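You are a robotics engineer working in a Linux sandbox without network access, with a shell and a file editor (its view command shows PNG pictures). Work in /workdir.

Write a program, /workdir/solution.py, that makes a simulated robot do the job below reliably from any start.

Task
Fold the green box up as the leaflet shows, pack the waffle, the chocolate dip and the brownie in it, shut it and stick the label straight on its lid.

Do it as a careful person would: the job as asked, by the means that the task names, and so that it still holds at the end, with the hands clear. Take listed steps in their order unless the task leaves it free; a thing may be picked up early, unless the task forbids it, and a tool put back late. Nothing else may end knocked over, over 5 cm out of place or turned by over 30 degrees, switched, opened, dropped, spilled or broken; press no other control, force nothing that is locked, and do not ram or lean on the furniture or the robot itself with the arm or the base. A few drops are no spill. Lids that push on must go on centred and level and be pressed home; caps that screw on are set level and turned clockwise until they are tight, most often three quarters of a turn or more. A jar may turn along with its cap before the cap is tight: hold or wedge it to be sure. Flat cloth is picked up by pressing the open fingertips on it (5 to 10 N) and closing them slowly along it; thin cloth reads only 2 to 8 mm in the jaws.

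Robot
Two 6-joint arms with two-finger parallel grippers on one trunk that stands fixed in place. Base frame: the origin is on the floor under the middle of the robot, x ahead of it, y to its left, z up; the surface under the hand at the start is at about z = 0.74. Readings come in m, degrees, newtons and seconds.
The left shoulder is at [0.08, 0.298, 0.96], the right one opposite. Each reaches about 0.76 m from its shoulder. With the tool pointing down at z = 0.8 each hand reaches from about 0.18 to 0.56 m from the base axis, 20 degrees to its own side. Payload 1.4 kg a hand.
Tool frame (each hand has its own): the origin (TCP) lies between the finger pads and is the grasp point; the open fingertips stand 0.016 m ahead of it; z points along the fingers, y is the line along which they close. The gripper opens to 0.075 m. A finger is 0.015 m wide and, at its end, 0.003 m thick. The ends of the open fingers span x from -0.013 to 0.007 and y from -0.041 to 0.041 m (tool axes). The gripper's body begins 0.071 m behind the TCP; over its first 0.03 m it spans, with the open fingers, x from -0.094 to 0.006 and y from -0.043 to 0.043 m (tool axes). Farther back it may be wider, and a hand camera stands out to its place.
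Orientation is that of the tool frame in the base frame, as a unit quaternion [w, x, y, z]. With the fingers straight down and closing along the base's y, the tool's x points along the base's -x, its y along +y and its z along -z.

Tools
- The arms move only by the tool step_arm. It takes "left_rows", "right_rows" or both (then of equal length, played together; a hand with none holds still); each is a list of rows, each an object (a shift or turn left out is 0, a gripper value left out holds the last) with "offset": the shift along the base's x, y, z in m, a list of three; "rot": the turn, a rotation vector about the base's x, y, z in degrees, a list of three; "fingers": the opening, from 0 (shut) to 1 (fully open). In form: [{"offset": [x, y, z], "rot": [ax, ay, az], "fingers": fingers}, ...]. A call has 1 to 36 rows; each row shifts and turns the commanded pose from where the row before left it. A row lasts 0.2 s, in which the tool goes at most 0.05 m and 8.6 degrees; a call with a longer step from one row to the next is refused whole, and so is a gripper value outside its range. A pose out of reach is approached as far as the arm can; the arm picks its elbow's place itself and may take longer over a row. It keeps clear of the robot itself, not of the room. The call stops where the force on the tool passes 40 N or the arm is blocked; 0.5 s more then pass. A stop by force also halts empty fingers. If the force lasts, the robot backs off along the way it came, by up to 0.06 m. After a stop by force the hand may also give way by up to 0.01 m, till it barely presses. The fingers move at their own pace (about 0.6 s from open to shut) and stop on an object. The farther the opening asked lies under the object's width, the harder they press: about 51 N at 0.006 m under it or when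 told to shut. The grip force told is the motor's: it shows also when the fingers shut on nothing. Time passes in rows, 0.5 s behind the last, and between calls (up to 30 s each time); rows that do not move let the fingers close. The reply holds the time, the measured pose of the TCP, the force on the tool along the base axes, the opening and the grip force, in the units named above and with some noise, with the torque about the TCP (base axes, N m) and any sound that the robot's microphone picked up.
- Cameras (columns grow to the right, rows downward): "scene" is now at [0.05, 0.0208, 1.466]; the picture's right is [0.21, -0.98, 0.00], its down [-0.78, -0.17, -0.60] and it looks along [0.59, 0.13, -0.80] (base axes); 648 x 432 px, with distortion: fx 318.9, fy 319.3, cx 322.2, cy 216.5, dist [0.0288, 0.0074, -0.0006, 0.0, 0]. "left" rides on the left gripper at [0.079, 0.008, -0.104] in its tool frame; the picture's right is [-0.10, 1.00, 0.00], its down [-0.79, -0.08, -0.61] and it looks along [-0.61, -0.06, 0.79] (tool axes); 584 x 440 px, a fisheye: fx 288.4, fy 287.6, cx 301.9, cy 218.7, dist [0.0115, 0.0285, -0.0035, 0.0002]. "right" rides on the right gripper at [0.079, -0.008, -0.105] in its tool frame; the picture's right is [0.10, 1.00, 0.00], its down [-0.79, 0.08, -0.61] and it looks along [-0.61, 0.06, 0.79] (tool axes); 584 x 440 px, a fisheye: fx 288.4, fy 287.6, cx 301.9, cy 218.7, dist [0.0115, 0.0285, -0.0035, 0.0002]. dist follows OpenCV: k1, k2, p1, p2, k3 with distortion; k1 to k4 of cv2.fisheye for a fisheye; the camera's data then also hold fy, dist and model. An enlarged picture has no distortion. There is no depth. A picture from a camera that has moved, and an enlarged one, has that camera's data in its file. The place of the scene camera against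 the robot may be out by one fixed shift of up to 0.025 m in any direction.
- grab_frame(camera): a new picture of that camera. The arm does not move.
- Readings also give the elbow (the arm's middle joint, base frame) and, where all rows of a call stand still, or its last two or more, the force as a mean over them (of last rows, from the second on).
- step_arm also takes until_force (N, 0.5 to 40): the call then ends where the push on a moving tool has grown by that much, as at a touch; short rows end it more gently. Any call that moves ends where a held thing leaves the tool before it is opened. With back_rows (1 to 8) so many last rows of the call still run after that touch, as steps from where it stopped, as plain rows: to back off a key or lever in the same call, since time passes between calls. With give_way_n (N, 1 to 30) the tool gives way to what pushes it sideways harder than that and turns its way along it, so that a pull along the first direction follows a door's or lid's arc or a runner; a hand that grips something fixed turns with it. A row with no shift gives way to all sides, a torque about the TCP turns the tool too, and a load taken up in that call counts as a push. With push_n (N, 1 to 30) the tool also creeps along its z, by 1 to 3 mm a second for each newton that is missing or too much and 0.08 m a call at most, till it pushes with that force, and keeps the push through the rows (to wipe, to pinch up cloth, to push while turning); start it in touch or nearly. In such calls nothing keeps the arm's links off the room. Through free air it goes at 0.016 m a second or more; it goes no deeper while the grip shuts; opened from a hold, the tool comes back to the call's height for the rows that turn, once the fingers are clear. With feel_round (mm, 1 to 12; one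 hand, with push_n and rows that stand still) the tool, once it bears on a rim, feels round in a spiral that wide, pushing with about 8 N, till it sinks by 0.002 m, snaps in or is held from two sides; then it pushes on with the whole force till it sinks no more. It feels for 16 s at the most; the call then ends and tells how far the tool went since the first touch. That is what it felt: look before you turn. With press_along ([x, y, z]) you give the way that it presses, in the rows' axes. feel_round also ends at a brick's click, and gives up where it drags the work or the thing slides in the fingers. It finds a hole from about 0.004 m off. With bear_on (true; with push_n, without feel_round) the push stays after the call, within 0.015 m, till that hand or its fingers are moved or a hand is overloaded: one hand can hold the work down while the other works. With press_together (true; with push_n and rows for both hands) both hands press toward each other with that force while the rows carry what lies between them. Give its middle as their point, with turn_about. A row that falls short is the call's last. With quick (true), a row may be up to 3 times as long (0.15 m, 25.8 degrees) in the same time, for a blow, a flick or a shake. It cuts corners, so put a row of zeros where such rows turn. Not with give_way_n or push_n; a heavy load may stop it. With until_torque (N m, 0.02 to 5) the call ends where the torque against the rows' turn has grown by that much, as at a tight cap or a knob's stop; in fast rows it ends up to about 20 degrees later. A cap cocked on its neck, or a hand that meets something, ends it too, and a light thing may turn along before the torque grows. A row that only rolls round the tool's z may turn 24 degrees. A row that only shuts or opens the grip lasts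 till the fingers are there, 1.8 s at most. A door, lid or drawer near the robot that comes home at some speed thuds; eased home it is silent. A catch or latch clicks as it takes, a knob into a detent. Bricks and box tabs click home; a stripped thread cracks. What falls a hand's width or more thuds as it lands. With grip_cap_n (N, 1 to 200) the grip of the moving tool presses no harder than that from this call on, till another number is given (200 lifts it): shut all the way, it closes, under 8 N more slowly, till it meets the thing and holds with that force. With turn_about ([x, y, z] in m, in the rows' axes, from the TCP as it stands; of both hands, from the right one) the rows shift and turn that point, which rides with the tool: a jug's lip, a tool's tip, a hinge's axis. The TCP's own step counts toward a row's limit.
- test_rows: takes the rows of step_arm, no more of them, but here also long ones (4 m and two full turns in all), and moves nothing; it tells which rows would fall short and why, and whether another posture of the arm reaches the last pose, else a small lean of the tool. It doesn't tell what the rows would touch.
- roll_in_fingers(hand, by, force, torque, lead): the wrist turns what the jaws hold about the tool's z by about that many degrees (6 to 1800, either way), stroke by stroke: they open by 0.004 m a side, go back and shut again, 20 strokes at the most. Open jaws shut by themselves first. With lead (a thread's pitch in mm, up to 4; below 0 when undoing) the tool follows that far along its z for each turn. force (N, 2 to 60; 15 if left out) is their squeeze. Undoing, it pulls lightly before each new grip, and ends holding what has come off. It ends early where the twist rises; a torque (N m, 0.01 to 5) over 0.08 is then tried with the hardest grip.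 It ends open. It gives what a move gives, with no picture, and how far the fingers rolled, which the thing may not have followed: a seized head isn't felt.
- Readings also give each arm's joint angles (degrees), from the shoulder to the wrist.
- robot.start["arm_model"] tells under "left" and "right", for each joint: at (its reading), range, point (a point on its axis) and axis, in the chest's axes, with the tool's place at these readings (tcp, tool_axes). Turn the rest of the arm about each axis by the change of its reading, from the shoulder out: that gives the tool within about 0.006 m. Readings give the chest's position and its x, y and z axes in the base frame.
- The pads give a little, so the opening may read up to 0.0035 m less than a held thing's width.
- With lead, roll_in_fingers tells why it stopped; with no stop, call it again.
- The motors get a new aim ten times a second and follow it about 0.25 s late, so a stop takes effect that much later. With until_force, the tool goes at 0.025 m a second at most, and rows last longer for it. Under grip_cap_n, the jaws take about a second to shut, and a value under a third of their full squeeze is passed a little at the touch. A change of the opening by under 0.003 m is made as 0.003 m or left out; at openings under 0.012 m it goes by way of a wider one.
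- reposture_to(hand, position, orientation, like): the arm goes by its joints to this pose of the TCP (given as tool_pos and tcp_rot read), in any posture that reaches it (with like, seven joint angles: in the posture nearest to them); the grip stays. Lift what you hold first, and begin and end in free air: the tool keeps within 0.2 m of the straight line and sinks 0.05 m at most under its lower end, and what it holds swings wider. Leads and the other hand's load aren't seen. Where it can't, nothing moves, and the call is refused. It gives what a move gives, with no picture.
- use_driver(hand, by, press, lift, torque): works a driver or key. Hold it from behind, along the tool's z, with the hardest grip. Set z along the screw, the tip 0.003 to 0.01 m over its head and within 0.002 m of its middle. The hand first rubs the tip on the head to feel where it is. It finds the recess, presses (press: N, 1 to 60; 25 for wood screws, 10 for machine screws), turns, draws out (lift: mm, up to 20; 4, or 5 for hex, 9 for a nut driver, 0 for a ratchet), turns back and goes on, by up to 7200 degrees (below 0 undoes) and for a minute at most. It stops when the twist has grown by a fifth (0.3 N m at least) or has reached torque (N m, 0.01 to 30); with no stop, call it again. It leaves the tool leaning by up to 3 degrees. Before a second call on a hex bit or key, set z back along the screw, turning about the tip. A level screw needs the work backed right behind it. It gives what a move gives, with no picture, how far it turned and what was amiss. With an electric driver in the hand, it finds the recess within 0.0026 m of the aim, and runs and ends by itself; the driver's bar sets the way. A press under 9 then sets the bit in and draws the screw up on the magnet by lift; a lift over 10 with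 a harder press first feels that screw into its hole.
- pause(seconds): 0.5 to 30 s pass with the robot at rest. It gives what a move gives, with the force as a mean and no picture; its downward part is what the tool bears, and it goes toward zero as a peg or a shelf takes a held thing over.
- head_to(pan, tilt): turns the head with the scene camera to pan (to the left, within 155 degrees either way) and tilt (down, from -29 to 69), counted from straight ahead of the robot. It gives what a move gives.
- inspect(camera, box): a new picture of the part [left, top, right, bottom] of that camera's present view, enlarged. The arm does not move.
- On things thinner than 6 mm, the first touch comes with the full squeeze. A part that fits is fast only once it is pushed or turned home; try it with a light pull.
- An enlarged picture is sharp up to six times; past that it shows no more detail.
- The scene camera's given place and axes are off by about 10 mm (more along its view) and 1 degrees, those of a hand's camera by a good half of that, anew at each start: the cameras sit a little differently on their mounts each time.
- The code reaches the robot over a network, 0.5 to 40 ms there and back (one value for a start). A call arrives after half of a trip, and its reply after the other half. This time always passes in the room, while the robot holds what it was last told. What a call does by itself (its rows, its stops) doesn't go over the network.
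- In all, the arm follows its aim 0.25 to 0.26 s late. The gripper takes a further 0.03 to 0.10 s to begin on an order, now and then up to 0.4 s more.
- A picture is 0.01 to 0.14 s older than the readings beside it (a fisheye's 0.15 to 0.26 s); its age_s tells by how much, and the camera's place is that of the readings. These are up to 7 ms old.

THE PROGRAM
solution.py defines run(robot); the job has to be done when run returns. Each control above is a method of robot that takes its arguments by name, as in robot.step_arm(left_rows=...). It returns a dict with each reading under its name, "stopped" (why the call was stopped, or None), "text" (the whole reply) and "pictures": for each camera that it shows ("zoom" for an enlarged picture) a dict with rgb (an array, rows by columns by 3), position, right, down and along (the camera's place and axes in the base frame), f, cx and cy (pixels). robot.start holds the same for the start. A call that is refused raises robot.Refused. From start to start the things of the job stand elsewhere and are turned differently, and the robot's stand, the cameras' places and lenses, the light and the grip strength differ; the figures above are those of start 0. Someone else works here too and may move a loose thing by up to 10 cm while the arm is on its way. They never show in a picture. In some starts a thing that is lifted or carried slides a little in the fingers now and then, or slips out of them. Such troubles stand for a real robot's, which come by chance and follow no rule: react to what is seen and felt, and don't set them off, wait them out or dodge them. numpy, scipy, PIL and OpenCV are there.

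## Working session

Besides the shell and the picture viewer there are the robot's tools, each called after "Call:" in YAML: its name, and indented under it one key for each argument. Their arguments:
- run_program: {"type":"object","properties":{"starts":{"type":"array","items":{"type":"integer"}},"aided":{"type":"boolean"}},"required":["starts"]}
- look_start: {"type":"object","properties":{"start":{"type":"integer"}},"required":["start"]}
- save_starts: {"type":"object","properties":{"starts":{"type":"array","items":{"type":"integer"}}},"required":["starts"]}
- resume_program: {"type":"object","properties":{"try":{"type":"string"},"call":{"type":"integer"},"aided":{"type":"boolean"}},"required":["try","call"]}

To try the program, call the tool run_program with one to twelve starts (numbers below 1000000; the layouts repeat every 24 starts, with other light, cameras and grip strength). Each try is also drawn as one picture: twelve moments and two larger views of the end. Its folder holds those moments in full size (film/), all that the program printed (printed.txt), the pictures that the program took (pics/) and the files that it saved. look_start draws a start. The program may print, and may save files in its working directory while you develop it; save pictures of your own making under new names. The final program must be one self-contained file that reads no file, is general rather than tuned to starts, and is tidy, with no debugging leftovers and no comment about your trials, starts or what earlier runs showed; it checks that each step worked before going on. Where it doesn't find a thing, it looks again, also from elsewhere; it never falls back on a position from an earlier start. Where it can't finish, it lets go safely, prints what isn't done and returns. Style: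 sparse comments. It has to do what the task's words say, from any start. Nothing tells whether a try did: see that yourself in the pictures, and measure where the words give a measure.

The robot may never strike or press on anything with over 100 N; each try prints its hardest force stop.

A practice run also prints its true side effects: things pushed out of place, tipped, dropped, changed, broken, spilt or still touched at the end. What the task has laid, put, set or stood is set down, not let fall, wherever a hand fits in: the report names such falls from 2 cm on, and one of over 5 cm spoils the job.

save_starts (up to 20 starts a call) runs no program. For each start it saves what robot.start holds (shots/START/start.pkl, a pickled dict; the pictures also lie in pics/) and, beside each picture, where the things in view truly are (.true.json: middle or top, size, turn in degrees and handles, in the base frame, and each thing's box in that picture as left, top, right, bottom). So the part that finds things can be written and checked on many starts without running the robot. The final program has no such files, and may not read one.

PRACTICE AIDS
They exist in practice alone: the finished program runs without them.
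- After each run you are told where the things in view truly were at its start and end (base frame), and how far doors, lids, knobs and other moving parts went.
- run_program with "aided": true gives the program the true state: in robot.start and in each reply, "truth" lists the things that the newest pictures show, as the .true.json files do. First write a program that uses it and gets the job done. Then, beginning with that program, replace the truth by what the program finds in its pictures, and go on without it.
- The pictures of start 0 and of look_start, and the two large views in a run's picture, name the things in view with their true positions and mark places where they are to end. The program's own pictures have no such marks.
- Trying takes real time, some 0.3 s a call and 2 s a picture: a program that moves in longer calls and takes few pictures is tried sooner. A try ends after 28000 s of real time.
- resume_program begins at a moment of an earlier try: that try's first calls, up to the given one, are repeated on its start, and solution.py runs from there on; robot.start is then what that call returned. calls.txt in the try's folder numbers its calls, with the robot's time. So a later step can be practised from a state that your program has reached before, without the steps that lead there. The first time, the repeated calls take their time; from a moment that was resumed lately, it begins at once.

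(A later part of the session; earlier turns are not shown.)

```bash
cd /workdir && cat src/30_calib.py src/55_slide.py src/56_food.py src/57_layout.py
```

```text
# ---------------------------------------------------------------- finding the blank, calibrating

def find_blank(view):
    """Rough pose of the flat blank, and how well its outline matches."""
    cell = 0.005
    xs, ys = np.arange(-0.2, 1.15, cell), np.arange(-0.85, 0.85, cell)
    grid = np.stack([*np.meshgrid(xs, ys), np.full((len(ys), len(xs)), TABLE)], -1)
    pixels = view.project(grid)
    green = ((view.sample(view.greenness, pixels) > 0.17) & view.within(pixels)).astype(np.float32)
    half, best = 66, (-1, None)
    for yaw in range(0, 360, 4):
        shape = np.zeros((2 * half + 1,) * 2, np.uint8)
        for _, _, _, outline in PANELS.values():
            cv2.fillPoly(shape, [np.round((outline @ rz(yaw).T)[:, :2] / cell + half).astype(np.int32)], 1)
        rim = cv2.dilate(shape, np.ones((9, 9), np.uint8)) - shape
        score = cv2.matchTemplate(green, shape.astype(np.float32) - rim, cv2.TM_CCORR) / shape.sum()
        row, col = np.unravel_index(score.argmax(), score.shape)
        if score[row, col] > best[0]:
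            best = score[row, col], pose([xs[col + half], ys[row + half], TABLE + CARD], rz(yaw))
    return best[1], best[0]


def outline_points(view, T, B, reach):
    """Where the blank's outline shows in the picture, near where it is expected."""
    P = apply(B, EDGE_POINT[EDGE_OPEN])
    p = view.project(P, T)
    along = view.project(P + 1e-3 * EDGE_ALONG[EDGE_OPEN] @ B[:3, :3].T, T) - p
    outward = view.project(P + 1e-3 * EDGE_OUT[EDGE_OPEN] @ B[:3, :3].T, T) - p
    n = np.c_[-along[:, 1], along[:, 0]] / (np.linalg.norm(along, axis=1, keepdims=True) + 1e-9)
    n *= np.sign(np.sum(n * outward, 1))[:, None]
    s = np.arange(-reach - 3, reach + 3.01, 0.5)
    scan = p[:, None] + n[:, None] * s[None, :, None]
    green, hue, light = (view.sample(layer, scan) for layer in (view.green, view.greenness, view.light))
    fall = green[:, 4:-8] - green[:, 8:-4]
    onto_table = (hue[:, :-12] > 0.15) & (hue[:, 12:] < 0.12) & (light[:, 12:] > 0.75 * light[:, :-12])
    i = np.argmax(fall * onto_table, 1)
    k = np.arange(len(P))
    good = (fall[k, i] > 5) & onto_table[k, i] & view.within(p, 6) & (i > 0) & (i < fall.shape[1] - 1)
    i = np.clip(i, 1, fall.shape[1] - 2)
    a, b, c = fall[k, i - 1], fall[k, i], fall[k, i + 1]
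    offset = s[6:-6][i] + 0.5 * np.clip(0.5 * (a - c) / np.minimum(a - 2 * b + c, -1e-6), -1, 1)
    return EDGE_POINT[EDGE_OPEN][good], (p + n * offset[:, None])[good], n[good]


def camera_from_blank(view, B, reaches=(30, 20, 10, 5, 3, 2)):
    """The camera's pose in the blank's frame, or None."""
    T = view.T
    for reach in reaches:
        P, seen, n = outline_points(view, T, B, reach)
        if len(P) < 60:
            return None
        P = apply(B, P)
        fit = least_squares(lambda x: np.r_[np.sum((view.project(P, nudge(T, x)) - seen) * n, 1), x * reach * 4],
                            np.zeros(6), loss="cauchy", f_scale=max(0.5, reach / 5), x_scale=[1, 1, 1, 4, 4, 4])
        T = nudge(T, fit.x)
    return inv(B) @ T if len(P) > 120 and np.median(np.abs(fit.fun)) < 0.35 else None


TIP_SEEN = np.array([[0.0042, -0.0393, 0.016], [0.0042, 0.0393, 0.016]])


def fingertips(views, mount):
    """The two open fingertips' pixels in a hand camera."""
    light = np.median([v.light for v in views], 0)
    tips = []
    for guess in views[0].project(TIP_SEEN, mount):
        x, y = np.round(guess).astype(int)
        patch = cv2.resize(light[y - 28:y + 29, x - 28:x + 29], None, fx=4, fy=4, interpolation=cv2.INTER_CUBIC)
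        dark = (patch < (np.percentile(patch, 3) + np.percentile(patch, 60)) / 2).astype(np.uint8)
        count, labels, stats, _ = cv2.connectedComponentsWithStats(dark)
        if count < 2:
            return None
        rows, cols = np.nonzero(labels == 1 + stats[1:, cv2.CC_STAT_AREA].argmax())
        if rows.min() < 4:
            return None
        tips.append((np.array([cols[rows < rows.min() + 6].mean(), rows.min() - 0.5]) + 0.5) / 4 - 0.5 + [x - 28, y - 28])
    return np.array(tips)


def calibrate(arms, sights, tips, scene_in_blank, scene_given, B):
    """Fit both arms' joint offsets, bases and camera mounts, and the blank's place, to the sights of the blank."""
    flex = {arm: [arm.flex(q, way) for q, way, _, _ in sights[arm]] for arm in arms}

    def unpack(x):
        blank = pose(B[:3, 3] + [x[0], x[1], 0], expm([0, 0, x[2]]) @ B[:3, :3])
        parts = []
        for arm, y in zip(arms, x[3:].reshape(2, 18)):
            shoulder = pose(arm.chain.points[1])
            parts.append((y[:6], nudge(shoulder, y[6:12]) @ inv(shoulder), nudge(arm.mount, y[12:]), y))
        return blank, parts

    def difference(A, C):
        return np.r_[(A[:3, 3] - C[:3, 3]) * 1000, logm(A[:3, :3] @ C[:3, :3].T) * 180]

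    def residuals(x):
        blank, parts = unpack(x)
        r = [difference(blank @ scene_in_blank, scene_given) * [0.05, 0.05, 0.05, 0.2, 0.2, 0.2]]
        for arm, (offsets, base, mount, y) in zip(arms, parts):
            for (q, _, seen, _), bend in zip(sights[arm], flex[arm]):
                r.append(difference(base @ arm.chain.fk(q + offsets + bend) @ mount, blank @ seen))
            if tips[arm] is not None:
                r.append((sights[arm][0][3].project(TIP_SEEN, mount) - tips[arm]).ravel())
            r.append(y * np.repeat([30, 30, 120, 60, 70, 70], 3))
        return np.concatenate(r)

    fit = least_squares(residuals, np.zeros(39), loss="soft_l1", x_scale=0.01)
    blank, parts = unpack(fit.x)
    for arm, (offsets, base, mount, _) in zip(arms, parts):
        arm.offsets, arm.base, arm.mount = offsets, base, mount
        arm.goal = arm.true_pose(arm.aim)
    return blank, fit


def slid(B, x):
    return pose(B[:3, 3] + [x[0], x[1], 0], expm([0, 0, x[2]]) @ B[:3, :3])


def fit_flat(view, B, reaches=(20, 10, 5, 3)):
    """The flat blank's place on the table, refined from its outline; None if it isn't there."""
    for reach in reaches:
        P, seen, n = outline_points(view, view.T, B, reach)
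        if len(P) < 60:
            return None
        fit = least_squares(lambda x: np.sum((view.project(apply(slid(B, x), P)) - seen) * n, 1),
                            np.zeros(3), loss="cauchy", f_scale=max(0.5, reach / 5), x_scale=[1, 1, 5])
        B = slid(B, fit.x)
    return B if np.median(np.abs(fit.fun)) < 1.0 else None
# ---------------------------------------------------------------- sliding the blank

HUB = mm(0, 45, 0)
# Near the panels' corners the table holds the blank least against a fingertip that presses on it.
SPOTS = mm(*[(s * u, v, 0) for s in (-1, 1) for u, v in (
    (88, -117), (90, -61), (90, 61), (82, 130), (76, 249), (175, 46), (175, -46), (128, 92), (128, -92), (120, 195))])


def yaw_of(T):
    return np.degrees(np.arctan2(T[1, 0], T[0, 0]))


class Slider(Cell):
    def pressing(self, arm, point):
        return arm.eased(tool(point, (0.1, 0.3 * arm.side, -1), (-1, 0, 0)), np.array([0, -1.0, 0]))

    def drag_tracks(self, poses):
        """Two spots of the blank, well apart, that the left and the right hand can follow through these poses."""
        tracks = np.array([apply(B, SPOTS) for B in poses])
        costs = []
        for arm in self.arms:
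            reach = np.linalg.norm(tracks[..., :2] - arm.chain.points[0, :2], axis=-1)
            costs.append((np.maximum(reach - 0.43, 0) + 5 * np.maximum(max(0.31, self.table_front + 0.025) - tracks[..., 0], 0)
                          + 5 * np.maximum(0.1 - distance(self.feeder, FEEDER, tracks), 0)).max(0) + self.tried)
        apart = tracks[:, :, None] - tracks[:, None]
        cost = (costs[0][:, None] + costs[1] + 3 * np.maximum(0.15 - apart[..., 1].min(0), 0)
                - 0.3 * np.minimum(np.linalg.norm(apart[0], axis=-1), 0.3))
        chosen = list(np.unravel_index(cost.argmin(), cost.shape))
        self.tried[chosen] += 0.008
        return {arm: tracks[:, k] for arm, k in zip(self.arms, chosen)}

    def drag(self, route):
        """Presses two fingertips on the blank and takes it through these poses."""
        tracks = self.drag_tracks([self.B] + through(self.B, route, 0.01, 3))
        paths = {arm: [self.pressing(arm, point) for point in track] for arm, track in tracks.items()}
        first = {arm: path[0] for arm, path in paths.items()}
        self.play({arm: self.transit(arm, lifted(arm.goal, 0.1), raised(T, 0.1)) + [raised(T, 0.06), raised(T, 0.025)]
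                   for arm, T in first.items()}, 0.0, grip_cap_n=200)
        self.go(first, step=0.006)
        down = np.array([0, 0, -12.0])
        self.bear({arm: down for arm in self.arms}, 3)
        start = {arm: -arm.lag * [1, 1, 0] for arm in self.arms}
        lead = dict(start)
        count = len(paths[self.left])
        for k in [*range(1, count, 6), *[count - 1] * 3]:
            self.play({arm: [shifted(T, lead[arm]) for T in path[k:k + 6]] + [shifted(path[k:k + 6][-1], lead[arm])] for arm, path in paths.items()},
                      loads={arm: down + 3.5 * unit(track[k] - track[k - 1]) for arm, track in tracks.items()})
            late = {arm: (arm.lag - lead[arm] + start[arm]) * [1, 1, 0] for arm in self.arms}
            self.trace("dragged %s" % np.round([1000 * np.linalg.norm(v) for v in late.values()]))
            lead = {arm: np.clip(lead[arm] + 0.8 * late[arm], -0.03, 0.03) for arm in self.arms}
            if k + 6 >= count and max(np.linalg.norm(v) for v in late.values()) < 0.003:
                break
        self.play({arm: [arm.T] * 3 + [raised(arm.T, dz) for dz in (0.01, 0.03)] for arm in self.arms},
                  loads={arm: np.zeros(3) for arm in self.arms})
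# ---------------------------------------------------------------- food
# A thing's frame lies on the table under its middle, with x along its length.

FOOD = {"waffle": mm(120, 56, 18), "chocolate dip": mm(52, 52, 17), "brownie": mm(65, 45, 16)}
FEEDER = mm(120, 118, 75)
GENTLE = 4.0


def patch(size, step=0.012):
    return grid(*(np.linspace(-a / 2, a / 2, int(a / step) + 2) for a in size[:2]))


def distance(F, size, P):
    """How far these points lie outside a thing's footprint."""
    Q = np.abs(apply(inv(F), P)[..., :2]) - size[:2] / 2
    return beyond(Q[..., 0], Q[..., 1])


def grasp(turn, lean, along=0):
    """The hand in a thing's frame: jaws across its width at turn 0, leaning toward the camera's side."""
    low = 3 + 7 * abs(np.sin(np.radians(lean)))
    return pose(R=rz(turn)) @ tool(mm(along + (9 - low) * tan(lean), 0, low), (tan(lean), 0, -1), (-1, 0, 0))


def span(name, G):
    return FOOD[name][int(abs(G[1, 1]) > 0.7)]


class Packer(Slider):
    def can_take(self, name, F, G):
        """Whether the left hand can go to this grasp, clear of the box and with its open fingers clear of the other food."""
        fingers = apply(F @ G, grid((-0.02, 0, 0.008), (-0.043, -0.035, 0.035, 0.043)) + TIP)
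        if any(distance(P, FOOD[other], fingers).min() < 0.003 for other, P in self.food.items() if other != name):
            return False
        q, ease = self.left.comfort(F @ G)
        return ease > 2 and self.left.room(q, self.obstacles()) > 0.004

    def packing(self, name, F):
        """A grasp for this food at F, and the hand's pose in the box frame that sets it down; None if there is none.

        The hand has to lean toward the box's front, so that its wrist stays off the upright lid."""
        if name == "waffle":
            tilted = pose(mm(-22, 27, 0)) @ hinge(mm(0, -28, 0), (1, 0, 0), np.radians(18))
            choices = [(grasp(turn, lean), tilted @ grasp(180, lean)) for lean in (0, 8, 16, 24) for turn in (0, 180)]
        elif name == "brownie":
            choices = [(grasp(turn, lean), pose(mm(-32, -25, 0), rz(90)) @ grasp(0, lean)) for lean in (17, 21) for turn in (90, 270)]
        else:
            tilted = pose(mm(44, -25, 0)) @ hinge(mm(-22, 0, 0), (0, -1, 0), np.radians(6)) @ pose(R=rz(90))
            ahead = np.degrees(np.arctan2(F[1, 3] - 0.3, F[0, 3] - 0.06)) - yaw_of(F)
            choices = [(grasp(ahead + turn, lean), tilted @ grasp(0, lean)) for lean in (17, 21) for turn in (0, -30, 30, -60, 60, -90, 90)]
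        return next(((G, T) for G, T in choices if self.can_take(name, F, G)), None)

    def grasps(self, name):
        """Any grasps that serve to move this food on the table, the best first."""
        turns = range(0, 360, 20) if name == "chocolate dip" else (0, 180, 90, 270) if name == "brownie" else (0, 180)
        leans = (0, 14, -14, 28, -28, 38, -38, 46)
        for along in (0, -20, 20, -40, 40) if name == "waffle" else (0,):
            yield from (G for lean in leans for turn in turns for G in [grasp(turn, lean, along)] if self.can_take(name, self.food[name], G))

    def free_places(self, name, taken):
        """Places on the table for this food that are clear of the points `taken`, the nearest first."""
        now, size = self.food[name], FOOD[name]
        others = [apply(F, patch(FOOD[other] + 0.02)) for other, F in self.food.items() if other != name]
        taken = np.concatenate([taken] + others)
        places = [pose([x, y, TABLE], rz(yaw_of(now) + turn)) for turn in range(-90, 91, 30)
                  for x in np.arange(self.table_front + 0.04, 0.6, 0.02) for y in np.arange(0.15, self.table_left - 0.03, 0.02)]
        for F in sorted(places, key=lambda F: gap(F, now) @ np.array([1, 0.001]) + 0.5 * abs(F[0, 3] - 0.42)):
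            x, y, _ = apply(F, patch(size, 1)).T
            if x.min() > self.table_front + 0.015 and y.max() < self.table_left - 0.025 and distance(F, size, taken).min() > 0.012:
                yield F

    def take_up(self, name, G):
        """Looks again from just above, then grips gently; False if the food isn't in the jaws."""
        arm = self.left
        self.approach(arm, raised(self.food[name] @ G, 0.04), 1.0, tolerance=None)
        before = self.food[name]
        if not self.look_closely(name) or gap(before, self.food[name])[0] > 0.015 or not self.can_take(name, self.food[name], G):
            return False
        T = self.food[name] @ G
        self.go({arm: raised(T, 0.026)}, tolerance=0.002)
        self.go({arm: T}, step=0.005, tolerance=0.0015)
        self.grip(arm, 0.0, grip_cap_n=GENTLE)
        self.trace("gripped " + name, arm)
        if -0.017 < arm.width - span(name, G) < 0.006:
            self.go({arm: raised(arm.goal, 0.03)}, step=0.01)
            return True
        self.grip(arm, 1.0)
        return False

    def set_down(self, T, clear, opening, back=np.zeros(3)):
        """Carries the food to the hand's pose T, coming down from `back` of it, and lets go."""
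        arm, width = self.left, self.left.width
        self.play({arm: self.transit(arm, lifted(arm.goal, clear), lifted(shifted(T, back), clear))})
        if arm.width < width - 0.008:
            raise Stopped("the food has slipped out")
        self.settle([arm], 0.002)
        self.go({arm: raised(shifted(T, back / 4), 0.022)}, step=0.012, tolerance=0.002)
        self.go({arm: T}, step=0.004, tolerance=0.0015)
        self.trace("set down", arm)
        self.grip(arm, min(1.0, (width + opening) / OPEN))

    def move_aside(self, name, taken):
        """Moves food to a free place, if possible one from which it can be packed."""
        grasps = list(islice(self.grasps(name), 6))
        if not grasps:
            return self.pull_in(name, taken)
        places = ((F, G) for F in self.free_places(name, taken) for G in grasps if self.can_take(name, F, G))
        first = next(places, None)
        if first is None:
            raise Trouble("there is no free place for the %s" % name)
        F, G = next((found for found in chain([first], islice(places, 400)) if self.packing(name, found[0])), first)
        if self.take_up(name, G):
            self.set_down(F @ G, 0.04, 0.02)
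            self.food[name] = F
        self.go({self.left: raised(self.left.goal, 0.05)}, step=0.012)

    def pull_in(self, name, taken):
        """Draws food that is too far off for a grasp toward the robot, with a fingertip lightly on its top."""
        arm, size = self.left, FOOD[name]
        shoulder = np.r_[arm.chain.points[0, :2], TABLE + size[2]]

        def touch():
            spots = apply(self.food[name], patch(np.maximum(size - [0.045, 0.036, 0], 0.002), 1) + [0, 0, size[2]])
            spot = min(spots, key=lambda p: np.linalg.norm(p - shoulder))
            out = unit(spot - shoulder)
            poses = [tool(spot, out * tan(lean) - [0, 0, 1], -out) @ pose(mm(-6, 0, 0)) for lean in range(20, 55, 2)]
            return next((T for T in poses if arm.comfort(T)[1] > 2), poses[-1]), spot

        T, spot = touch()
        way = np.array([0.5, max(spot[1], self.B[1, 3] + 0.27), spot[2]]) - spot
        lane = np.concatenate([apply(shifted(self.food[name], k * way), patch(size + 0.03)) for k in np.linspace(0, 1.2, 9)])
        for other, F in self.food.items():
            if other != name and distance(F, FOOD[other], lane).min() < 0 and next(self.grasps(other), None) is not None:
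                return self.move_aside(other, np.r_[taken, lane])
        self.approach(arm, raised(T, 0.03), 0.0, clear=0.06, tolerance=None)
        if self.look_closely(name):
            T, _ = touch()
            self.go({arm: raised(T, 0.008)}, step=0.008, tolerance=0.002)
            self.go({arm: T}, step=0.003, loads={arm: [0, 0, -2]})
            self.trace("touch", arm)
            self.go({arm: shifted(T, 0.1 * way)}, step=0.006, loads={arm: 1.5 * unit(way) - [0, 0, 2]})
            self.go({arm: shifted(T, way)}, step=0.01)
            self.trace("pulled", arm)
        self.go({arm: raised(arm.T, 0.05)}, step=0.012, loads={arm: np.zeros(3)})

    def pack(self, name):
        arm = self.left
        G, T = self.packing(name, self.food[name])
        if not self.take_up(name, G):
            return
        T = self.B @ T
        self.set_down(T, 0.095, 0.008, self.force(0, -0.02 * (name == "waffle"), 0))
        if name == "waffle":
            self.play({arm: [shifted(T, self.force(0, -0.002, 0.004))] * 2})
            self.grip(arm, (FOOD[name][1] - 0.006) / OPEN)
            self.trace("pushed", arm)
            self.grip(arm, (FOOD[name][1] + 0.004) / OPEN)
        self.go({arm: [shifted(arm.goal, -0.02 * T[:3, 2]), raised(shifted(arm.goal, -0.04 * T[:3, 2]), 0.06)]}, step=0.012)
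# ---------------------------------------------------------------- making room

BLANK = np.r_[EDGE_POINT[EDGE_OPEN][::2], grid(np.arange(-0.2, 0.21, 0.04), (-0.03, 0.01, 0.04)),
              grid(np.arange(-0.12, 0.13, 0.04), np.arange(-0.1, 0.23, 0.04))]


def elbow_room(side, wide):
    """Where the fingers work beside the flat blank, in the box frame."""
    return np.r_[grid(side * np.arange(0.24, 0.245 + wide + 0.005, 0.005), np.arange(-0.015, 0.08, 0.015)),
                 grid(side * np.arange(0.15, 0.165 + wide, 0.01), np.arange(-0.15, 0.17, 0.02))]


class Arranger(Packer):
    def choose_place(self):
        """Where the box is folded: lid away from the robot, and far enough from the feeder."""
        x = max(0.422, self.table_front + 0.07)
        for y in np.arange(0.05, 0.22, 0.005):
            self.place = pose([x, y, TABLE + CARD], rz(-90))
            if (distance(self.feeder, FEEDER, apply(self.place, elbow_room(1, 0.048))).min() > 0
                    and distance(self.feeder, FEEDER, apply(self.place, BLANK)).min() > 0.02):
                break
        self.packing_place = pose([max(0.43, self.table_front + 0.09), 0.1, TABLE + CARD], rz(-181))

    def slide_route(self):
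        """Poses that take the blank to its place: to a spot with room, round, and on."""
        start, goal = (np.r_[apply(T, HUB)[:2], yaw_of(T)] for T in (self.B, self.place))
        turn = wrap(goal[2] - start[2])
        now = apply(self.B, BLANK)
        room = min(0.02, distance(self.feeder, FEEDER, now).min() - 0.002)
        farthest = max(now[:, 0].max(), apply(self.place, BLANK)[:, 0].max()) + 0.012
        best = np.inf, None
        for by in (turn, turn - 360 * np.sign(turn))[:1 + (abs(turn) > 100)]:
            end = np.r_[goal[:2], start[2] + by]
            routes = [[start, end]] + [[start, (x, y, start[2] + early * by), (x, y, end[2]), end] for early in (0, 0.3)
                                       for x in goal[0] + np.array([-0.03, 0, 0.03]) for y in np.arange(-0.04, 0.22, 0.025)]
            for route in routes:
                stops = [pose([x, y, TABLE + CARD], rz(yaw)) @ pose(-HUB) for a, b in zip(route, route[1:])
                         for x, y, yaw in np.linspace(a, b, int(np.linalg.norm(np.subtract(b, a) * [50, 50, 0.15])) + 2)[1:]]
                swept = np.array([apply(T, BLANK) for T in stops])
                cost = (len(stops) + 4000 * max(0, room - distance(self.feeder, FEEDER, swept).min())
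                        + 3000 * max(0, swept[..., 0].max() - farthest) + 100 * swept[..., 1].max())
                if cost < best[0]:
                    best = cost, stops
        return best[1]

    def needed(self, route):
        return np.concatenate([apply(T, BLANK) for T in route] 
                              + [apply(self.place, elbow_room(-1, 0.022)), apply(self.packing_place, patch(mm(260, 200), 0.03))])

    def arrange(self):
        """Clears the food out of the blank's way and slides the blank to its place."""
        self.tried = np.zeros(len(SPOTS))
        for _ in range(30):
            route = self.slide_route()
            taken = self.needed(route)
            blocking = [name for name, F in self.food.items() if distance(F, FOOD[name], taken).min() < 0.005]
            d, a = gap(self.B, self.place)
            if blocking:
                taken = np.r_[taken, apply(self.B, BLANK)]
                self.trying(self.move_aside, max(blocking, key=lambda name: self.food[name][1, 3]), taken)
                self.park([self.left])
                self.survey()
            elif d > 0.009 or a > 3:
                turned = np.cumsum([gap(A, B)[1] for A, B in zip([self.B] + route, route)])
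                self.trying(self.drag, [T for T, by in zip(route, turned) if by <= turned[-1] / (turned[-1] // 62 + 1) + 3])
                self.park()
                self.look_flat()
            else:
                return
        raise Trouble("the flat box can't be brought to a place for folding")
```

```bash
cd /workdir && cat src/70_lid.py src/75_label.py src/80_main.py exp/aid.py exp/dev.py; cat tmp/show.py tmp/vis.py
```

```text
# ---------------------------------------------------------------- shutting the lid

class Shutter(Folder):
    def hold_side(self, arm):
        if arm.load.any():
            return
        T = self.at((arm.side * 99.5, -22, 45), (0, tan(42), -1))
        self.approach(arm, T, 0.42, clear=0.1)
        self.grip(arm, 0.0, grip_cap_n=35)
        self.play({arm: [arm.T] * 4}, loads={arm: [0, 0, -16]})
        self.look()

    def swing_wing(self, arm):
        """Pinches a wing and turns it about its crease, which puts no load on the lid's hinge."""
        s, name = arm.side, "wing" + "LR"[arm.side > 0]

        def pinch(w):
            return self.on_panel(name, {**self.angles, name: w}, (s * 121, 196, -0.8), (-s * tan(55), -1, 0), (s, 0, 0))

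        first = self.angles[name]
        self.approach(arm, pinch(first) @ pose(mm(0, 0, -50)), 0.45, clear=0.19, tolerance=None)
        self.go({arm: pinch(first)}, step=0.012, tolerance=0.002)
        self.grip(arm, 0.0, grip_cap_n=35)
        self.trace("pinched", arm)
        self.go({arm: [pinch(w) for w in np.linspace(first, 105, 8)[1:]]}, turn=5)
        self.trace("swung", arm)
        self.go({arm: [pinch(w) for w in (90, 75, 60)]})
        self.grip(arm, 0.45, grip_cap_n=200)
        self.go({arm: arm.goal @ pose(mm(0, 0, -55))})

    def squeeze_wing(self, arm):
        """One finger pushes the wing past square; the jaws then press it flat on the lid."""
        s, holder, width = arm.side, self.other(arm), 0.068
        hold = holder.load.copy()
        lid = dict(self.angles)

        def jaws(u, ahead=-4):
            return self.on_panel("lid", lid, (s * u, 196, ahead), (-s * tan(55), -1, 0), (s, 0, 0))

        self.approach(arm, jaws(150), width / OPEN, clear=0.19, tolerance=0.002)
        for u, newtons in ((105, 1.5), (68, 2.5)):
            push = self.force(-s * newtons, 0, 0)
            self.go({arm: jaws(u)}, step=0.008, loads={arm: push, holder: hold - 0.5 * push})
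        self.trace("past", arm)
        self.go({arm: jaws(66, 4)}, step=0.004, loads={arm: np.zeros(3), holder: hold})
        self.grip(arm, 0.012 / OPEN, grip_cap_n=200)
        self.trace("squeezed", arm)
        self.grip(arm, 1.0)
        self.go({arm: [jaws(66, 32), jaws(150, 32)]}, step=0.012)

    def turn_box(self, arm, goal):
        """Slides the box to `goal` by the wall that this hand holds."""
        held = inv(self.B) @ arm.T
        self.play({arm: [arm.T] * 2}, loads={arm: [0, 0, -3]})
        self.go({arm: [B @ held for B in line(self.B, goal, 0.012, 5)]}, tolerance=0.003)
        self.B = arm.T @ inv(held)

    def swing_tuck(self, arm):
        def pinch(w):
            return self.on_panel("tuck", {**self.angles, "tuck": w}, (arm.side * 50, 286, -0.8), (-arm.side * tan(50), -1, 0), (arm.side, 0, 0))

        first = self.angles["tuck"]
        self.approach(arm, pinch(first) @ pose(mm(0, 0, -55)), 0.45, clear=0.2, tolerance=None)
        self.go({arm: pinch(first)}, step=0.012, tolerance=0.002)
        self.grip(arm, 0.0, grip_cap_n=35)
        self.trace("pinched", arm)
        self.go({arm: [pinch(w) for w in np.linspace(first, 83, 8)[1:]]}, turn=5, loads={arm: self.force(0, 1, -2)})
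        self.bear({arm: self.force(0, -0.5, -3)}, 2)
        self.trace("swung", arm)

    def astride(self, arm, lid, depth, roll, width, off=0):
        """Jaws across the lid's end, the rear fingertip on the lid; roll tips the hand back from the lid's plane."""
        s = arm.side
        hand = rx(-roll) @ np.array([[-s * tan(35), -1, 0], [s, 0, 0]]).T
        T = self.on_panel("lid", {**self.angles, "lid": lid}, (s * 20, 249.1 - depth, -CARD * 1000 - off), *hand.T)
        return T @ pose([0, width / 2 * np.sign(T[:3, 1] @ self.force(0, -1, -0.5)), 0])

    def clasp_lid(self, arm):
        """Takes the bent tuck flap over from the other hand and squeezes it against the lid."""
        other, width = self.other(arm), 0.053
        lid = np.degrees((61.6 - 37 - 1000 * apply(inv(self.B) @ other.T, TIP)[1]) / 119.4)
        self.approach(arm, self.astride(arm, lid, -15, 0, width, 7), width / OPEN, clear=0.25, tolerance=0.002)
        self.go({arm: self.astride(arm, lid, -3, 0, width, 7)}, step=0.004)
        self.go({arm: self.astride(arm, lid, 4, 0, width, 6)}, step=0.004, loads={arm: [0, 0, -4], other: np.zeros(3)})
        self.grip(other, 0.4, grip_cap_n=200)
        self.go({other: other.goal @ pose(mm(0, 0, -45))})
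        self.trace("handed", arm)
        self.go({arm: self.astride(arm, lid, 15, 0, width)}, step=0.004, loads={arm: [0, 0, -2]})
        for width in (0.045, 0.036):
            self.play({arm: [self.astride(arm, lid, 15, 0, width)] * 2}, width / OPEN)
        self.trace("clasped", arm)

    def lower_lid(self, arm):
        """Swings the clasped lid down, then rolls the hand over the rear fingertip so that the flap opens inside the box."""
        width = 0.036
        for lid, newtons in ((15, 3.5), (30, 4), (45, 2.5), (66, 2)):
            self.go({arm: self.astride(arm, lid, 15, 0, width)}, turn=4, loads={arm: [0, 0, -newtons]})
            self.trace("lid %d" % lid, arm)
        for lid, roll, wider, newtons in ((69, 20, 0.04, 3), (72, 42, 0.046, 4), (77, 70, 0.05, 5), (88, 88, 0.04, 7)):
            path = line(arm.goal, self.astride(arm, lid, 20, roll, wider), 0.005, 4)
            self.play({arm: path}, np.linspace(width, wider, len(path) + 1)[1:] / OPEN, {arm: [0, 0, -newtons]})
            width = wider
            self.trace("roll %d" % lid, arm)
        self.let_go(arm, 0.06)

    def press_lid(self, arm):
        def tip(lid):
            return self.at(self.spot("lid", (arm.side * 30, 228, -1.6), lid=lid, back=90), (-arm.side * 0.3, 0.15, -1))

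        first = min(self.angles["lid"], 88)
        self.approach(arm, raised(tip(first), 0.008), 0.0, clear=0.16, tolerance=0.002)
        self.go({arm: [tip(lid) for lid in np.linspace(first, 91, 4)]}, step=0.005, loads={arm: [0, 0, -2]})
        self.bear({arm: [0, 0, -12]})
        self.trace("pressed", arm)
        self.let_go(arm, 0.06)
# ---------------------------------------------------------------- the label
# The label's frame lies in its middle, with y from the free end toward the feeder.

LABEL = mm(60, 90, 0)
LID_TOP = 0.068
STICK_AT = pose([0.02, 0, LID_TOP])
FINGER_BACKS = np.array([(x, s * (3 + b / 4), 16 - b) for s in (-1, 1) for b in range(0, 88, 6) for x in (7, -1 - 0.9 * b)]
                        + [(x, s * 43, z) for s in (-1, 1) for x in range(-94, 7, 20) for z in (-71, -101)]) / 1000


def nip(style, v, z):
    """Jaws across the label's faces: tilted about its width by one angle, and turned in that plane by the other."""
    tilt, turn, side = style
    along = rx(-tilt) @ rz(turn) @ [0, 1, 0]
    return tool(mm(turn / 6, v, z), along, side * np.cross(rx(-tilt)[:, 2], along))


def laying_height(style):
    """How near the lid the fingertips can come before another part of the hand meets the box, in mm."""
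    P = apply(STICK_AT @ nip(style, -26, 0), FINGER_BACKS)
    over = (np.abs(P[:, 0]) < 0.11) & (np.abs(P[:, 1]) < 0.068)
    return max(20, 1000 * (LID_TOP - P[over, 2].min()) + 4)


class Labeller(Shutter):
    def label_plan(self, B):
        """An arm, and a pinch that it can make both at the feeder and on the lid of a box at B; None if there is none."""
        def room(arm, style):
            low, take = laying_height(style), self.label @ nip(style, -33, 2)
            poses = [take, take @ pose(mm(0, 0, -30)), self.label @ nip(style, -10, 75)]
            poses += [B @ STICK_AT @ nip(style, *p) for p in ((-12, 70), (-26, low), (-55, low + 8))]
            least = 12
            for T in poses:
                least = min(least, arm.comfort(T)[1])
                if least < -4:
                    return -1000
            return least - 0.6 * low - 0.7 * abs(style[0] - 38)

        styles = [(tilt, turn, side) for tilt in (35, 42, 50, 60) for turn in range(-75, 61, 15) for side in (1, -1)]
        rating, arm, style = max(((room(arm, style), arm, style) for arm in self.arms for style in styles), key=lambda r: r[0])
        return (arm, style) if rating > -500 else None

    def peel_label(self, arm, style):
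        self.approach(arm, self.label @ nip(style, -33, 2) @ pose(mm(0, 0, -30)), 0.35, clear=0.12, tolerance=0.003)
        before = self.label
        if not self.look_at_label(arm) or gap(before, self.label)[0] > 0.01:
            return False
        self.go({arm: self.label @ nip(style, -33, 2)}, step=0.006, tolerance=0.001)
        self.grip(arm, 0.0, grip_cap_n=20)
        self.go({arm: [self.label @ nip(style, v, z) for v, z in ((-31, 12), (-26, 25), (-18, 45), (-10, 75))]}, step=0.006)
        return True

    def lay_label(self, arm, style):
        """Touches the far end down, unrolls the label toward the front and draws the fingers off its end."""
        low, F = laying_height(style), self.B @ STICK_AT
        free = 0.078 * np.array(polar(style[0] + 5, 1000))

        def tip(z):
            return F @ nip(style, np.interp(z, [10, free[1] - 10, free[1]], [-33, 38 - free[0], 45 - free[0]]), z)

        self.approach(arm, tip(free[1] + 12), None, clear=0.12, tolerance=0.001)
        self.trace("over", arm)
        self.go({arm: [tip(z) for z in np.linspace(free[1], low, 6)]}, step=0.004)
        self.trace("laid", arm)
        self.play({arm: [raised(tip(low), 0.003)] * 3}, 0.13, grip_cap_n=200)
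        self.go({arm: F @ nip(style, -58, low + 8)}, step=0.004)
        self.trace("off", arm)
        self.go({arm: raised(arm.goal, 0.05)})

    def rub_label(self):
        arm = self.right
        for u, v in ((0, 30), (0, 0), (-15, -33), (15, -33)):
            T = self.label @ tool(mm(u, v, 0), (-0.3, 0.15, -1), (0, -1, 0))
            self.approach(arm, raised(T, 0.004), 0.0, clear=LID_TOP + 0.03, tolerance=None)
            self.go({arm: T}, step=0.004, loads={arm: [0, 0, -3]})
            self.bear({arm: [0, 0, -7]}, 3)
            self.let_go(arm, 0.025)
# ---------------------------------------------------------------- the whole job

class Job(Labeller):
    def until(self, step, arm, crease, low, high=360, tries=6, hold=None):
        """Repeats a step, with the other hand holding the box, till this crease is seen between these angles."""
        for self.attempt in range(tries):
            if low < self.angles[crease] < high:
                return
            (hold or self.hold)(self.other(arm))
            self.trying(step, arm)
            self.park([arm])
            self.look(crease)
        if not low < self.angles[crease] < high:
            raise Trouble("the box's %s panel stays at %.0f degrees" % (crease, self.angles[crease]))

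    def fold_left(self):
        L, R = self.arms
        self.until(self.crease_back_ear, L, "bearL", 83)
        self.until(self.lift_front_ear, L, "fearL", 9)
        self.until(self.lift_front_wall, L, "front", 15, tries=2)
        self.until(self.flatten_front_ear, L, "fearL", -90, 12)
        self.mark("wall20")
        self.until(self.overbend_front_wall, L, "front", 83)
        self.until(self.crease_front_ear, L, "fearL", 84)
        self.until(self.lift_side, L, "outerL", 22)
        self.let_go(R)
        self.park([R])

    def fold_right(self):
        R = self.right
        self.until(self.crease_back_ear, R, "bearR", 83)
        self.until(self.crease_front_ear, R, "fearR", 84)
        self.until(self.lift_side, R, "outerR", 22)
        with suppress(Trouble):
            self.until(self.right_front_wall, R, "front", 84, tries=3)

    def lock_side(self, arm):
        """Rolls a side in till both of its tabs are heard to click."""
        for _ in range(4):
            if self.trying(self.roll_side, arm):
                if self.clicks >= 2:
                    return
                self.release(arm, 0.04)
            self.park([arm])
            self.look("outer" + "LR"[arm.side > 0])
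        raise Trouble("the %s side is not locked" % arm.hand)

    def lock_sides(self):
        L, R = self.arms
        for _ in range(3):
            self.hold(L)
            gripping = self.trying(self.raise_back_wall, R)
            self.release(L, 0, 0.12)
            self.park([L])
            self.look("back")
            if gripping and self.angles["back"] > 82:
                break
            self.release(R, back=0.07)
            self.park([R])
            self.look("back", "bearR")
        else:
            raise Trouble("the back wall is not up")
        self.mark("free")
        self.lock_side(L)
        self.release(R, 0.017, 0.07)
        self.park([R])
        self.look("outerR")
        self.mark("left")
        self.lock_side(R)
        self.release(R)
        self.release(L)
        self.park()
        self.look()

    def pack_food(self):
        self.hold_side(self.left)
        self.turn_box(self.left, self.packing_place)
        self.release(self.left)
        self.park()
        self.look()
        self.mark("turned")
        for name in FOOD:
            for _ in range(7):
                self.survey()
                if name not in self.food:
                    break
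                if self.packing(name, self.food[name]):
                    self.trying(self.pack, name)
                else:
                    self.trying(self.move_aside, name, apply(self.B, patch(mm(260, 200), 0.03)))
                self.park([self.left])
            else:
                raise Trouble("the %s is not in the box" % name)

    def fold_wing(self, arm):
        if self.angles["wing" + "LR"[arm.side > 0]] < 40:
            self.swing_wing(arm)
            self.park([arm])
            self.look("wing" + "LR"[arm.side > 0])
        self.squeeze_wing(arm)

    def fold_wings(self):
        L, R = self.arms
        y = max(0.02, apply(self.feeder, patch(FEEDER, 1))[:, 1].max() + 0.16)
        places = [pose([x, y, TABLE + CARD], rz(-90)) for x in max(0.425, self.place[0, 3]) + np.array([0, 0.015, 0.03])]
        self.hold_side(L)
        self.turn_box(L, next((B for B in places if self.label_plan(B)), places[0]))
        self.bear({L: [0, 0, -16]})
        self.look()
        self.until(self.fold_wing, R, "wingR", 84, hold=self.hold_side)
        self.release(L)
        self.park([L])
        self.look()
        self.until(self.fold_wing, L, "wingL", 84, hold=self.hold_side)

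    def shut_lid(self):
        L, R = self.arms
        self.swing_tuck(L)
        self.release(R)
        self.clasp_lid(R)
        self.park([L])
        self.lower_lid(R)
        self.park([R])
        self.look("lid")
        self.until(self.press_lid, R, "lid", 88, tries=2, hold=id)

    def stick_label(self):
        self.park()
        self.survey()
        arm, style = self.label_plan(self.B) or (self.right, (40, 45, 1))
        note("label plan", arm.hand, style)
        if not self.peel_label(arm, style):
            raise Trouble("the label was not picked up")
        self.lay_label(arm, style)
        self.park()
        self.survey()
        self.rub_label()
        self.park()
        self.look()

    def work(self):
        for step in (self.calibrate, self.survey, self.choose_place, self.arrange, self.fold_left, self.fold_right,
                     self.lock_sides, self.pack_food, self.fold_wings, self.shut_lid, self.stick_label):
            step()
            self.mark(step.__name__)
EDGE=[.22,.21,.29,.2,.29,.29,.2,.29,.27,.3,.21,.27,.32,.36,.25,.26,.25,.28,.27,.3,.27,.37,.26,.29]
LAY=[(.43,.09),(.41,.06),(.40,-.06),(.32,0),(.47,-.07),(.42,.04),(.46,.21),(.42,.12),(.39,-.04),(.40,-.03),(.47,.07),(.45,-.02),(.42,-.10),(.55,.03),(.50,-.05),(.46,-.04),(.48,.03),(.48,-.02),(.40,.07),(.46,-.08),(.41,.04),(.44,-.03),(.46,-.01),(.54,-.01)]
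STEPS='calibrate survey choose_place arrange fold_left fold_right lock_sides pack_food fold_wings shut_lid stick_label'.split()
TALL=[[-200,-160,0],[200,-160,0],[-190,130,260],[190,130,260]]
def things_line():
    return ' '.join('%s%s,%.0f,t%s'%(k[0],np.round(np.array(t['centre'])*1000).astype(int).tolist(),t['yaw'],t['tilt']) for k,t in Dev.truth.items() if k in ('waffle','brownie','chocolate dip','label'))
def record(j,view,tag):
    Dev.k=getattr(Dev,'k',0)+1
    d=dict(tag=tag,rgb=cv2.imencode('.png',view.rgb)[1],view={k:getattr(view,k) for k in ('T','f','c','model','dist','size')},B=j.B,angles=dict(j.angles),truth=Dev.truth,known=dict(Dev.known),call=Dev.n,toff=j.toff,arms=[(a.T,a.width,a.chain.frames(a.q)[1]) for a in j.arms],before=getattr(j,'before',None))
    pickle.dump(d,open('v%03d_%03d.pkl'%(Dev.n,Dev.k),'wb'))
class Aided(Job):
    def trace(j,tag='',arm=None):
        note(tag,things_line() if tag.split(' ')[0] in 'gripped set pushed touch pulled over laid off'.split() else truth_line(),arm_line(j,[arm]) if arm else '')
    def trace_route(j,arm,n,spare,rooms):
        if n or spare<0: note('route',arm.hand,'via',n,'spare %.0f'%(spare*1000),'least %.0f'%(rooms.min()*1000))
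    def mark(j,name): ckpt(j,name)
    def sync(j):
        for n in CREASES: j.angles.setdefault(n,0.0)
        j.before=(j.B,dict(j.angles))
        if not hasattr(j,'toff'):
            j.toff=j.B@inv(true_B()); note('toff',j.toff[:3,3]*1000)
            j.table_front=EDGE[int(np.argmin(np.linalg.norm(np.array(LAY)-Dev.truth['green box']['centre'][:2],axis=1)))]; j.table_left=0.58
        if 'green box' in Dev.truth: j.B=j.toff@true_B()
        for k,n in NAMES.items():
            if k in Dev.known: j.angles[n]=Dev.known[k]['now']
        for s_,side,c in ((-1,'left','L'),(1,'right','R')):
            if side+' outer wall' not in Dev.truth:
                for k,r in ((' wall top',0.068),(' inner wall',0.0748)):
                    if side+k in Dev.truth:
                        x,y,z=apply(inv(j.B)@j.toff,Dev.truth[side+k]['pivot']); j.angles['outer'+c]=np.degrees(np.arctan2(z+0.0008,s_*x-0.1033)); break
    def look(j,*creases):
        P=np.concatenate([apply(T,PANELS[n][3]) for n,T in panel_poses(j.B,j.angles).items()]+[apply(j.B,mm(*TALL)*[1,1,0.6])])
        v=j.zoom(P,8); j.sync(); record(j,v,'look '+' '.join(creases)); note('look',*creases,np.round(j.B[:2,3]*1000),'%.0f'%yaw_of(j.B),' '.join('%s=%.0f%s'%(SHORT[k],j.angles[n],'' if k in Dev.truth else '?') for k,n in NAMES.items() if abs(j.angles[n])>0.6)); Dev.last=v
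    look_flat=look
    def things(j):
        for k in FOOD:
            if k in Dev.truth:
                t=Dev.truth[k]; F=j.toff@pose([*t['centre'][:2],TABLE],rz(t['yaw'])); F[2,3]=TABLE
                if k in j.food and abs(wrap(yaw_of(F)-yaw_of(j.food[k])))>90: F=F@pose(R=rz(180))
                j.food[k]=F
                if distance(j.B,mm(200,120),F[None,:3,3])[0]<0 and j.angles['outerL']>80: j.food.pop(k)
        if 'label' in Dev.truth: t=Dev.truth['label']; j.label=j.toff@pose(t['centre'],rz(t['yaw']))
        if 'label feeder' in Dev.truth: t=Dev.truth['label feeder']; j.feeder=j.toff@pose([*t['centre'][:2],TABLE],rz(t['yaw']))
    def survey(j):
        if not hasattr(j,'food'): j.food={}
        v=j.scene(); j.sync(); j.things(); record(j,v,'survey'); note('survey',things_line())
    def look_closely(j,name):
        v=j.hand_view(j.left); j.things(); record(j,v,'close '+name); return True
    def look_at_label(j,arm):
        v=j.hand_view(arm); j.things(); record(j,v,'close label'); return True
def experiment(j):
    j.attempt=0
    try:
        for name in STEPS[STEPS.index(globals().get('FROM','calibrate')):STEPS.index(globals().get('TO','stick_label'))+1]:
            note('==',name); getattr(j,name)(); ckpt(j,name)
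    except Trouble as e: note('TROUBLE',e,traceback.format_exc().splitlines()[-7::2][:3])
    snap(j,'end',TALL,arms=[])
import pickle, base64, os, traceback, time, zlib
np.set_printoptions(linewidth=200, suppress=True, precision=1)
LOG = open('log.txt', 'w')
def note(*a):
    print('[%d]' % Dev.n, *[np.round(x, 2) if isinstance(x, (float, np.floating, np.ndarray)) else x for x in a], file=LOG, flush=True)
def moved(r):
    new={t['name'].replace('green box ', ''): t for t in r.get('truth',[])}
    return ' '.join('%s=%.0f'%(SHORT[k],t['now']) for k,t in new.items() if k in SHORT and k in Dev.truth and abs(t['now']-Dev.truth[k]['now'])>0.7)
class Dev:
    n = 0
    moves = []
    job = None
    truth = {}
    known = {}
    def __init__(self, robot): self.r = robot; self.start = robot.start; self.Refused = robot.Refused
    def __getattr__(self, name):
        def call(**k):
            Dev.n += 1
            r = getattr(self.r, name)(**k)
            if r.get('stopped'): note('STOPPED', r['stopped'])
            extra = [l for l in r['text'].splitlines() if not l.startswith(('t:', 'left_', 'right_', 'chest', 'head pan', 'left joints', 'right joints', 'stops so far', 'stopped in'))]
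            if name == 'step_arm' and extra: note('TEXT', extra)
            if name == 'step_arm' and Dev.job is not None:
                for a in Dev.job.arms:
                    if a.hand + '_rows' in k: Dev.moves.append((a.hand, a.told.copy(), read_pose(r, a.hand), read_joints(r, a.hand), r[a.hand + '_wrist_force'], r[a.hand + '_ft_torque'], a.aim.copy(), a.way.copy(), Dev.n, a.goal.copy(), a.strain.copy(), r[a.hand + '_grip_width'], moved(r)))
            if 'truth' in r: Dev.truth = {t['name'].replace('green box ', ''): t for t in r['truth']}; Dev.known.update({k: dict(t, call=Dev.n) for k, t in Dev.truth.items()})
            return r
        return call
def ckpt(job, name):
    r = job.robot; job.robot = None; job.reply = None
    w = job.wide; keep = {k: w.__dict__.pop(k) for k in ('rgb', 'smooth', 'light', 'green', 'greenness') if k in w.__dict__}
    d = dict(job.__dict__); d['arms'] = [dict(a.__dict__, chain=a.chain.__dict__) for a in job.arms]; d.pop('left'); d.pop('right'); d['wide'] = dict(w.__dict__)
    pickle.dump((Dev.n, d), open('ck_%s.pkl' % name, 'wb')); job.robot = r; w.__dict__.update(keep)
    note('CKPT', name, 'call', Dev.n)
def restore(cls, robot, blob):
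    Dev.n, d = pickle.loads(blob)
    job = cls.__new__(cls); job.__dict__.update(d); job.robot = robot; job.clicks = 0
    def mk(c, dd):
        o = c.__new__(c); o.__dict__.update(dd); return o
    job.arms = [mk(Arm, dict(dict(load=np.zeros(3), strain=np.zeros(6), contact=TIP), **dict(a, chain=mk(Chain, a['chain'])))) for a in d['arms']]; job.left, job.right = job.arms; job.wide = mk(View, d['wide'])
    return job
SHORT = {'front wall': 'F', 'back wall': 'B', 'lid': 'lid', 'tuck flap': 'tuck'}
for s_ in ('left', 'right'):
    for a_, b_ in (('front ear', 'fe'), ('back ear', 'be'), ('outer wall', 'o'), ('wall top', 't'), ('inner wall', 'i'), ('lid wing', 'w')): SHORT[s_ + ' ' + a_] = b_ + s_[0].upper()
SHOW = []
def truth_line():
    t = Dev.truth
    if 'green box' not in t: return ''
    b = t['green box']
    return 'box %s %.0f tilt %s | ' % (b['centre'], b['yaw'], b['tilt']) + ' '.join('%s=%.0f' % (SHORT[k], t[k]['now']) for k in SHORT if k in t and abs(t[k]['now'])>0.5 and (SHORT[k] in SHOW or not SHOW))
def arm_line(job, arms=None):
    return ' '.join('%s tip %s err %s F %s w%.0f' % (a.hand[0], np.round(apply(inv(job.B) @ a.T, TIP) * 1000, 1), np.round(job.B[:3, :3].T @ (apply(a.T, TIP) - apply(a.goal, TIP)) * 1000, 1), np.round(job.B[:3, :3].T @ a.force), a.width * 1000) for a in (job.arms if arms is None else arms))
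SNAPS = []
def snap(job, name, pts=None, cam=None, arms=None):
    if cam: v = job.hand_view(cam)
    else: v = job.zoom(apply(job.B, (np.array([[-200, -130, 0], [200, -130, 0], [-200, 150, 150], [200, 150, 150]]) if pts is None else np.array(pts)) / 1000))
    im = cv2.resize(v.rgb[:, :, ::-1], (648, 436)); im = (255 * (im / 255.) ** 0.7).astype(np.uint8)
    cv2.putText(im, name, (5, 20), 0, 0.7, (0, 255, 255), 2); SNAPS.append(im)
    note(name, truth_line(), arm_line(job, arms))
    return v
def sheet():
    for k in range(0, len(SNAPS), 9):
        ims = SNAPS[k:k + 9]; ims = ims + [np.zeros_like(ims[0])] * (-len(ims) % 3)
        g = np.vstack([np.hstack(ims[i:i + 3]) for i in range(0, len(ims), 3)])
        cv2.imwrite('sheet%d.jpg' % (k // 9), cv2.resize(g, None, fx=0.8, fy=0.8, interpolation=cv2.INTER_AREA))
def run(robot):
    robot = Dev(robot); cls = globals().get('Aided', Job)
    try:
        job = restore(cls, robot, zlib.decompress(base64.b64decode(CK))) if 'CK' in globals() else cls(robot)
        Dev.job = job
        experiment(job)
    except Exception:
        note(traceback.format_exc())
    try: ckpt(job, 'end')
    except Exception: pass
    sheet(); pickle.dump(Dev.moves, open('moves.pkl', 'wb'))
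def closeup(job, arm, name, point, half=22):
    v = View(job.robot.start['pictures'][arm.hand]) if False else None
    if not hasattr(job, 'fish'):
        w = job.hand_view(arm); job.fish = dict(f=w.f, c=w.c, model=w.model, dist=w.dist)
    w = View.__new__(View); w.__dict__.update(job.fish)
    p = w.project(np.array([point]), arm.mount)[0]
    r = job.robot.inspect(camera=arm.hand, box=[int(p[0] - half * 1.5), int(p[1] - half), int(p[0] + half * 1.5), int(p[1] + half)])
    im = cv2.resize(np.asarray(r['pictures']['zoom']['rgb'])[:, :, ::-1], (648, 436)); im = (255 * (im / 255.) ** 0.6).astype(np.uint8)
    cv2.putText(im, name, (5, 20), 0, 0.7, (0, 255, 255), 2); SNAPS.append(im)
NAMES = {'front wall': 'front', 'back wall': 'back', 'lid': 'lid', 'tuck flap': 'tuck'}
for s_, c_ in (('left', 'L'), ('right', 'R')):
    for a_, b_ in (('front ear', 'fear'), ('back ear', 'bear'), ('outer wall', 'outer'), ('wall top', 'top'), ('inner wall', 'inner'), ('lid wing', 'wing')): NAMES[s_ + ' ' + a_] = b_ + c_
def true_B():
    t = Dev.truth; b = t['green box']
    P, Q = [(0, 0)], [b['centre'][:2]]
    for k, p in (('front wall', (0, -61.6)), ('back wall', (0, 61.6)), ('left outer wall', (-103.3, 0)), ('right outer wall', (103.3, 0))):
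        if k in t: P.append(p); Q.append(t[k]['pivot'][:2])
    P, Q = np.array(P) / 1000, np.array(Q)
    f = least_squares(lambda x: np.r_[((P @ rz(x[2])[:2, :2].T + x[:2] - Q) * 1000).ravel(), wrap(x[2] - b['yaw'])], [*b['centre'][:2], b['yaw']]).x
    return pose([f[0], f[1], TABLE + CARD], rz(f[2]))
def tlook(j, tag='', arms=None, pic=None):
    """dev: pose and angles from the truth"""
    if pic is None: j.scene()
    else: snap(j, tag, pic, arms=arms or [])
    if not hasattr(j, 'toff'): j.toff = j.B @ inv(true_B()); note('toff', j.toff[:3, 3] * 1000)
    if 'green box' in Dev.truth: j.B = j.toff @ true_B()
    for k, n in NAMES.items():
        if k in Dev.truth: j.angles[n] = Dev.truth[k]['now']
    if pic is None: note(tag, truth_line(), arm_line(j, arms) if arms else '')
import sys,glob,pickle,cv2,numpy as np
# show.py out cols RUN:call ...
ims=[]
for a in sys.argv[3:]:
    r,c=a.split(':')
    for f in sorted(glob.glob('/workdir/runs/%s*/v%03d_*.pkl'%(r,int(c))))[:1]:
        d=pickle.load(open(f,'rb')); im=cv2.imdecode(d['rgb'],1)[:,:,::-1]; im=(255*(im/255.)**0.75).astype(np.uint8)
        s=min(760/im.shape[1],560/im.shape[0]); im=cv2.resize(im,None,fx=s,fy=s,interpolation=cv2.INTER_AREA); c_=np.zeros((560,760,3),np.uint8); c_[:im.shape[0],:im.shape[1]]=im[:560,:760]
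        cv2.putText(c_,a+' '+d['tag'],(5,20),0,0.6,(0,255,255),2); ims.append(c_)
n=int(sys.argv[2]); ims+=[ims[0]*0]*(-len(ims)%n)
cv2.imwrite('/workdir/tmp/'+sys.argv[1],np.vstack([np.hstack(ims[i:i+n]) for i in range(0,len(ims),n)]))
exec(open('/workdir/tmp/off.py').read())
def getview(f):
    d=pickle.load(open(f,'rb')); rgb=cv2.imdecode(d['rgb'],1); w=d['view']; T=w['T']
    p=dict(rgb=rgb,right=T[:3,0],down=T[:3,1],along=T[:3,2],position=T[:3,3],f=w['f'][0],fy=w['f'][1],cx=w['c'][0],cy=w['c'][1],model=w['model'],dist=w['dist'])
    return View(p),d
def vfile(a):
    r,c=a.split(':'); return sorted(glob.glob('/workdir/runs/%s*/v%03d_*.pkl'%(r,int(c))))[0]
def bright(v): return np.ascontiguousarray((255*(v.rgb[:,:,::-1]/255.)**0.7).astype(np.uint8))
def tile(ims,n,w=760,h=560,out='tmp/out.jpg'):
    o=[]
    for im in ims:
        s=min(w/im.shape[1],h/im.shape[0]); im=cv2.resize(im,None,fx=s,fy=s,interpolation=cv2.INTER_AREA); c=np.zeros((h,w,3),np.uint8); c[:im.shape[0],:im.shape[1]]=im[:h,:w]; o.append(c)
    o+=[o[0]*0]*(-len(o)%n); cv2.imwrite('/workdir/'+out,np.vstack([np.hstack(o[i:i+n]) for i in range(0,len(o),n)]))
```

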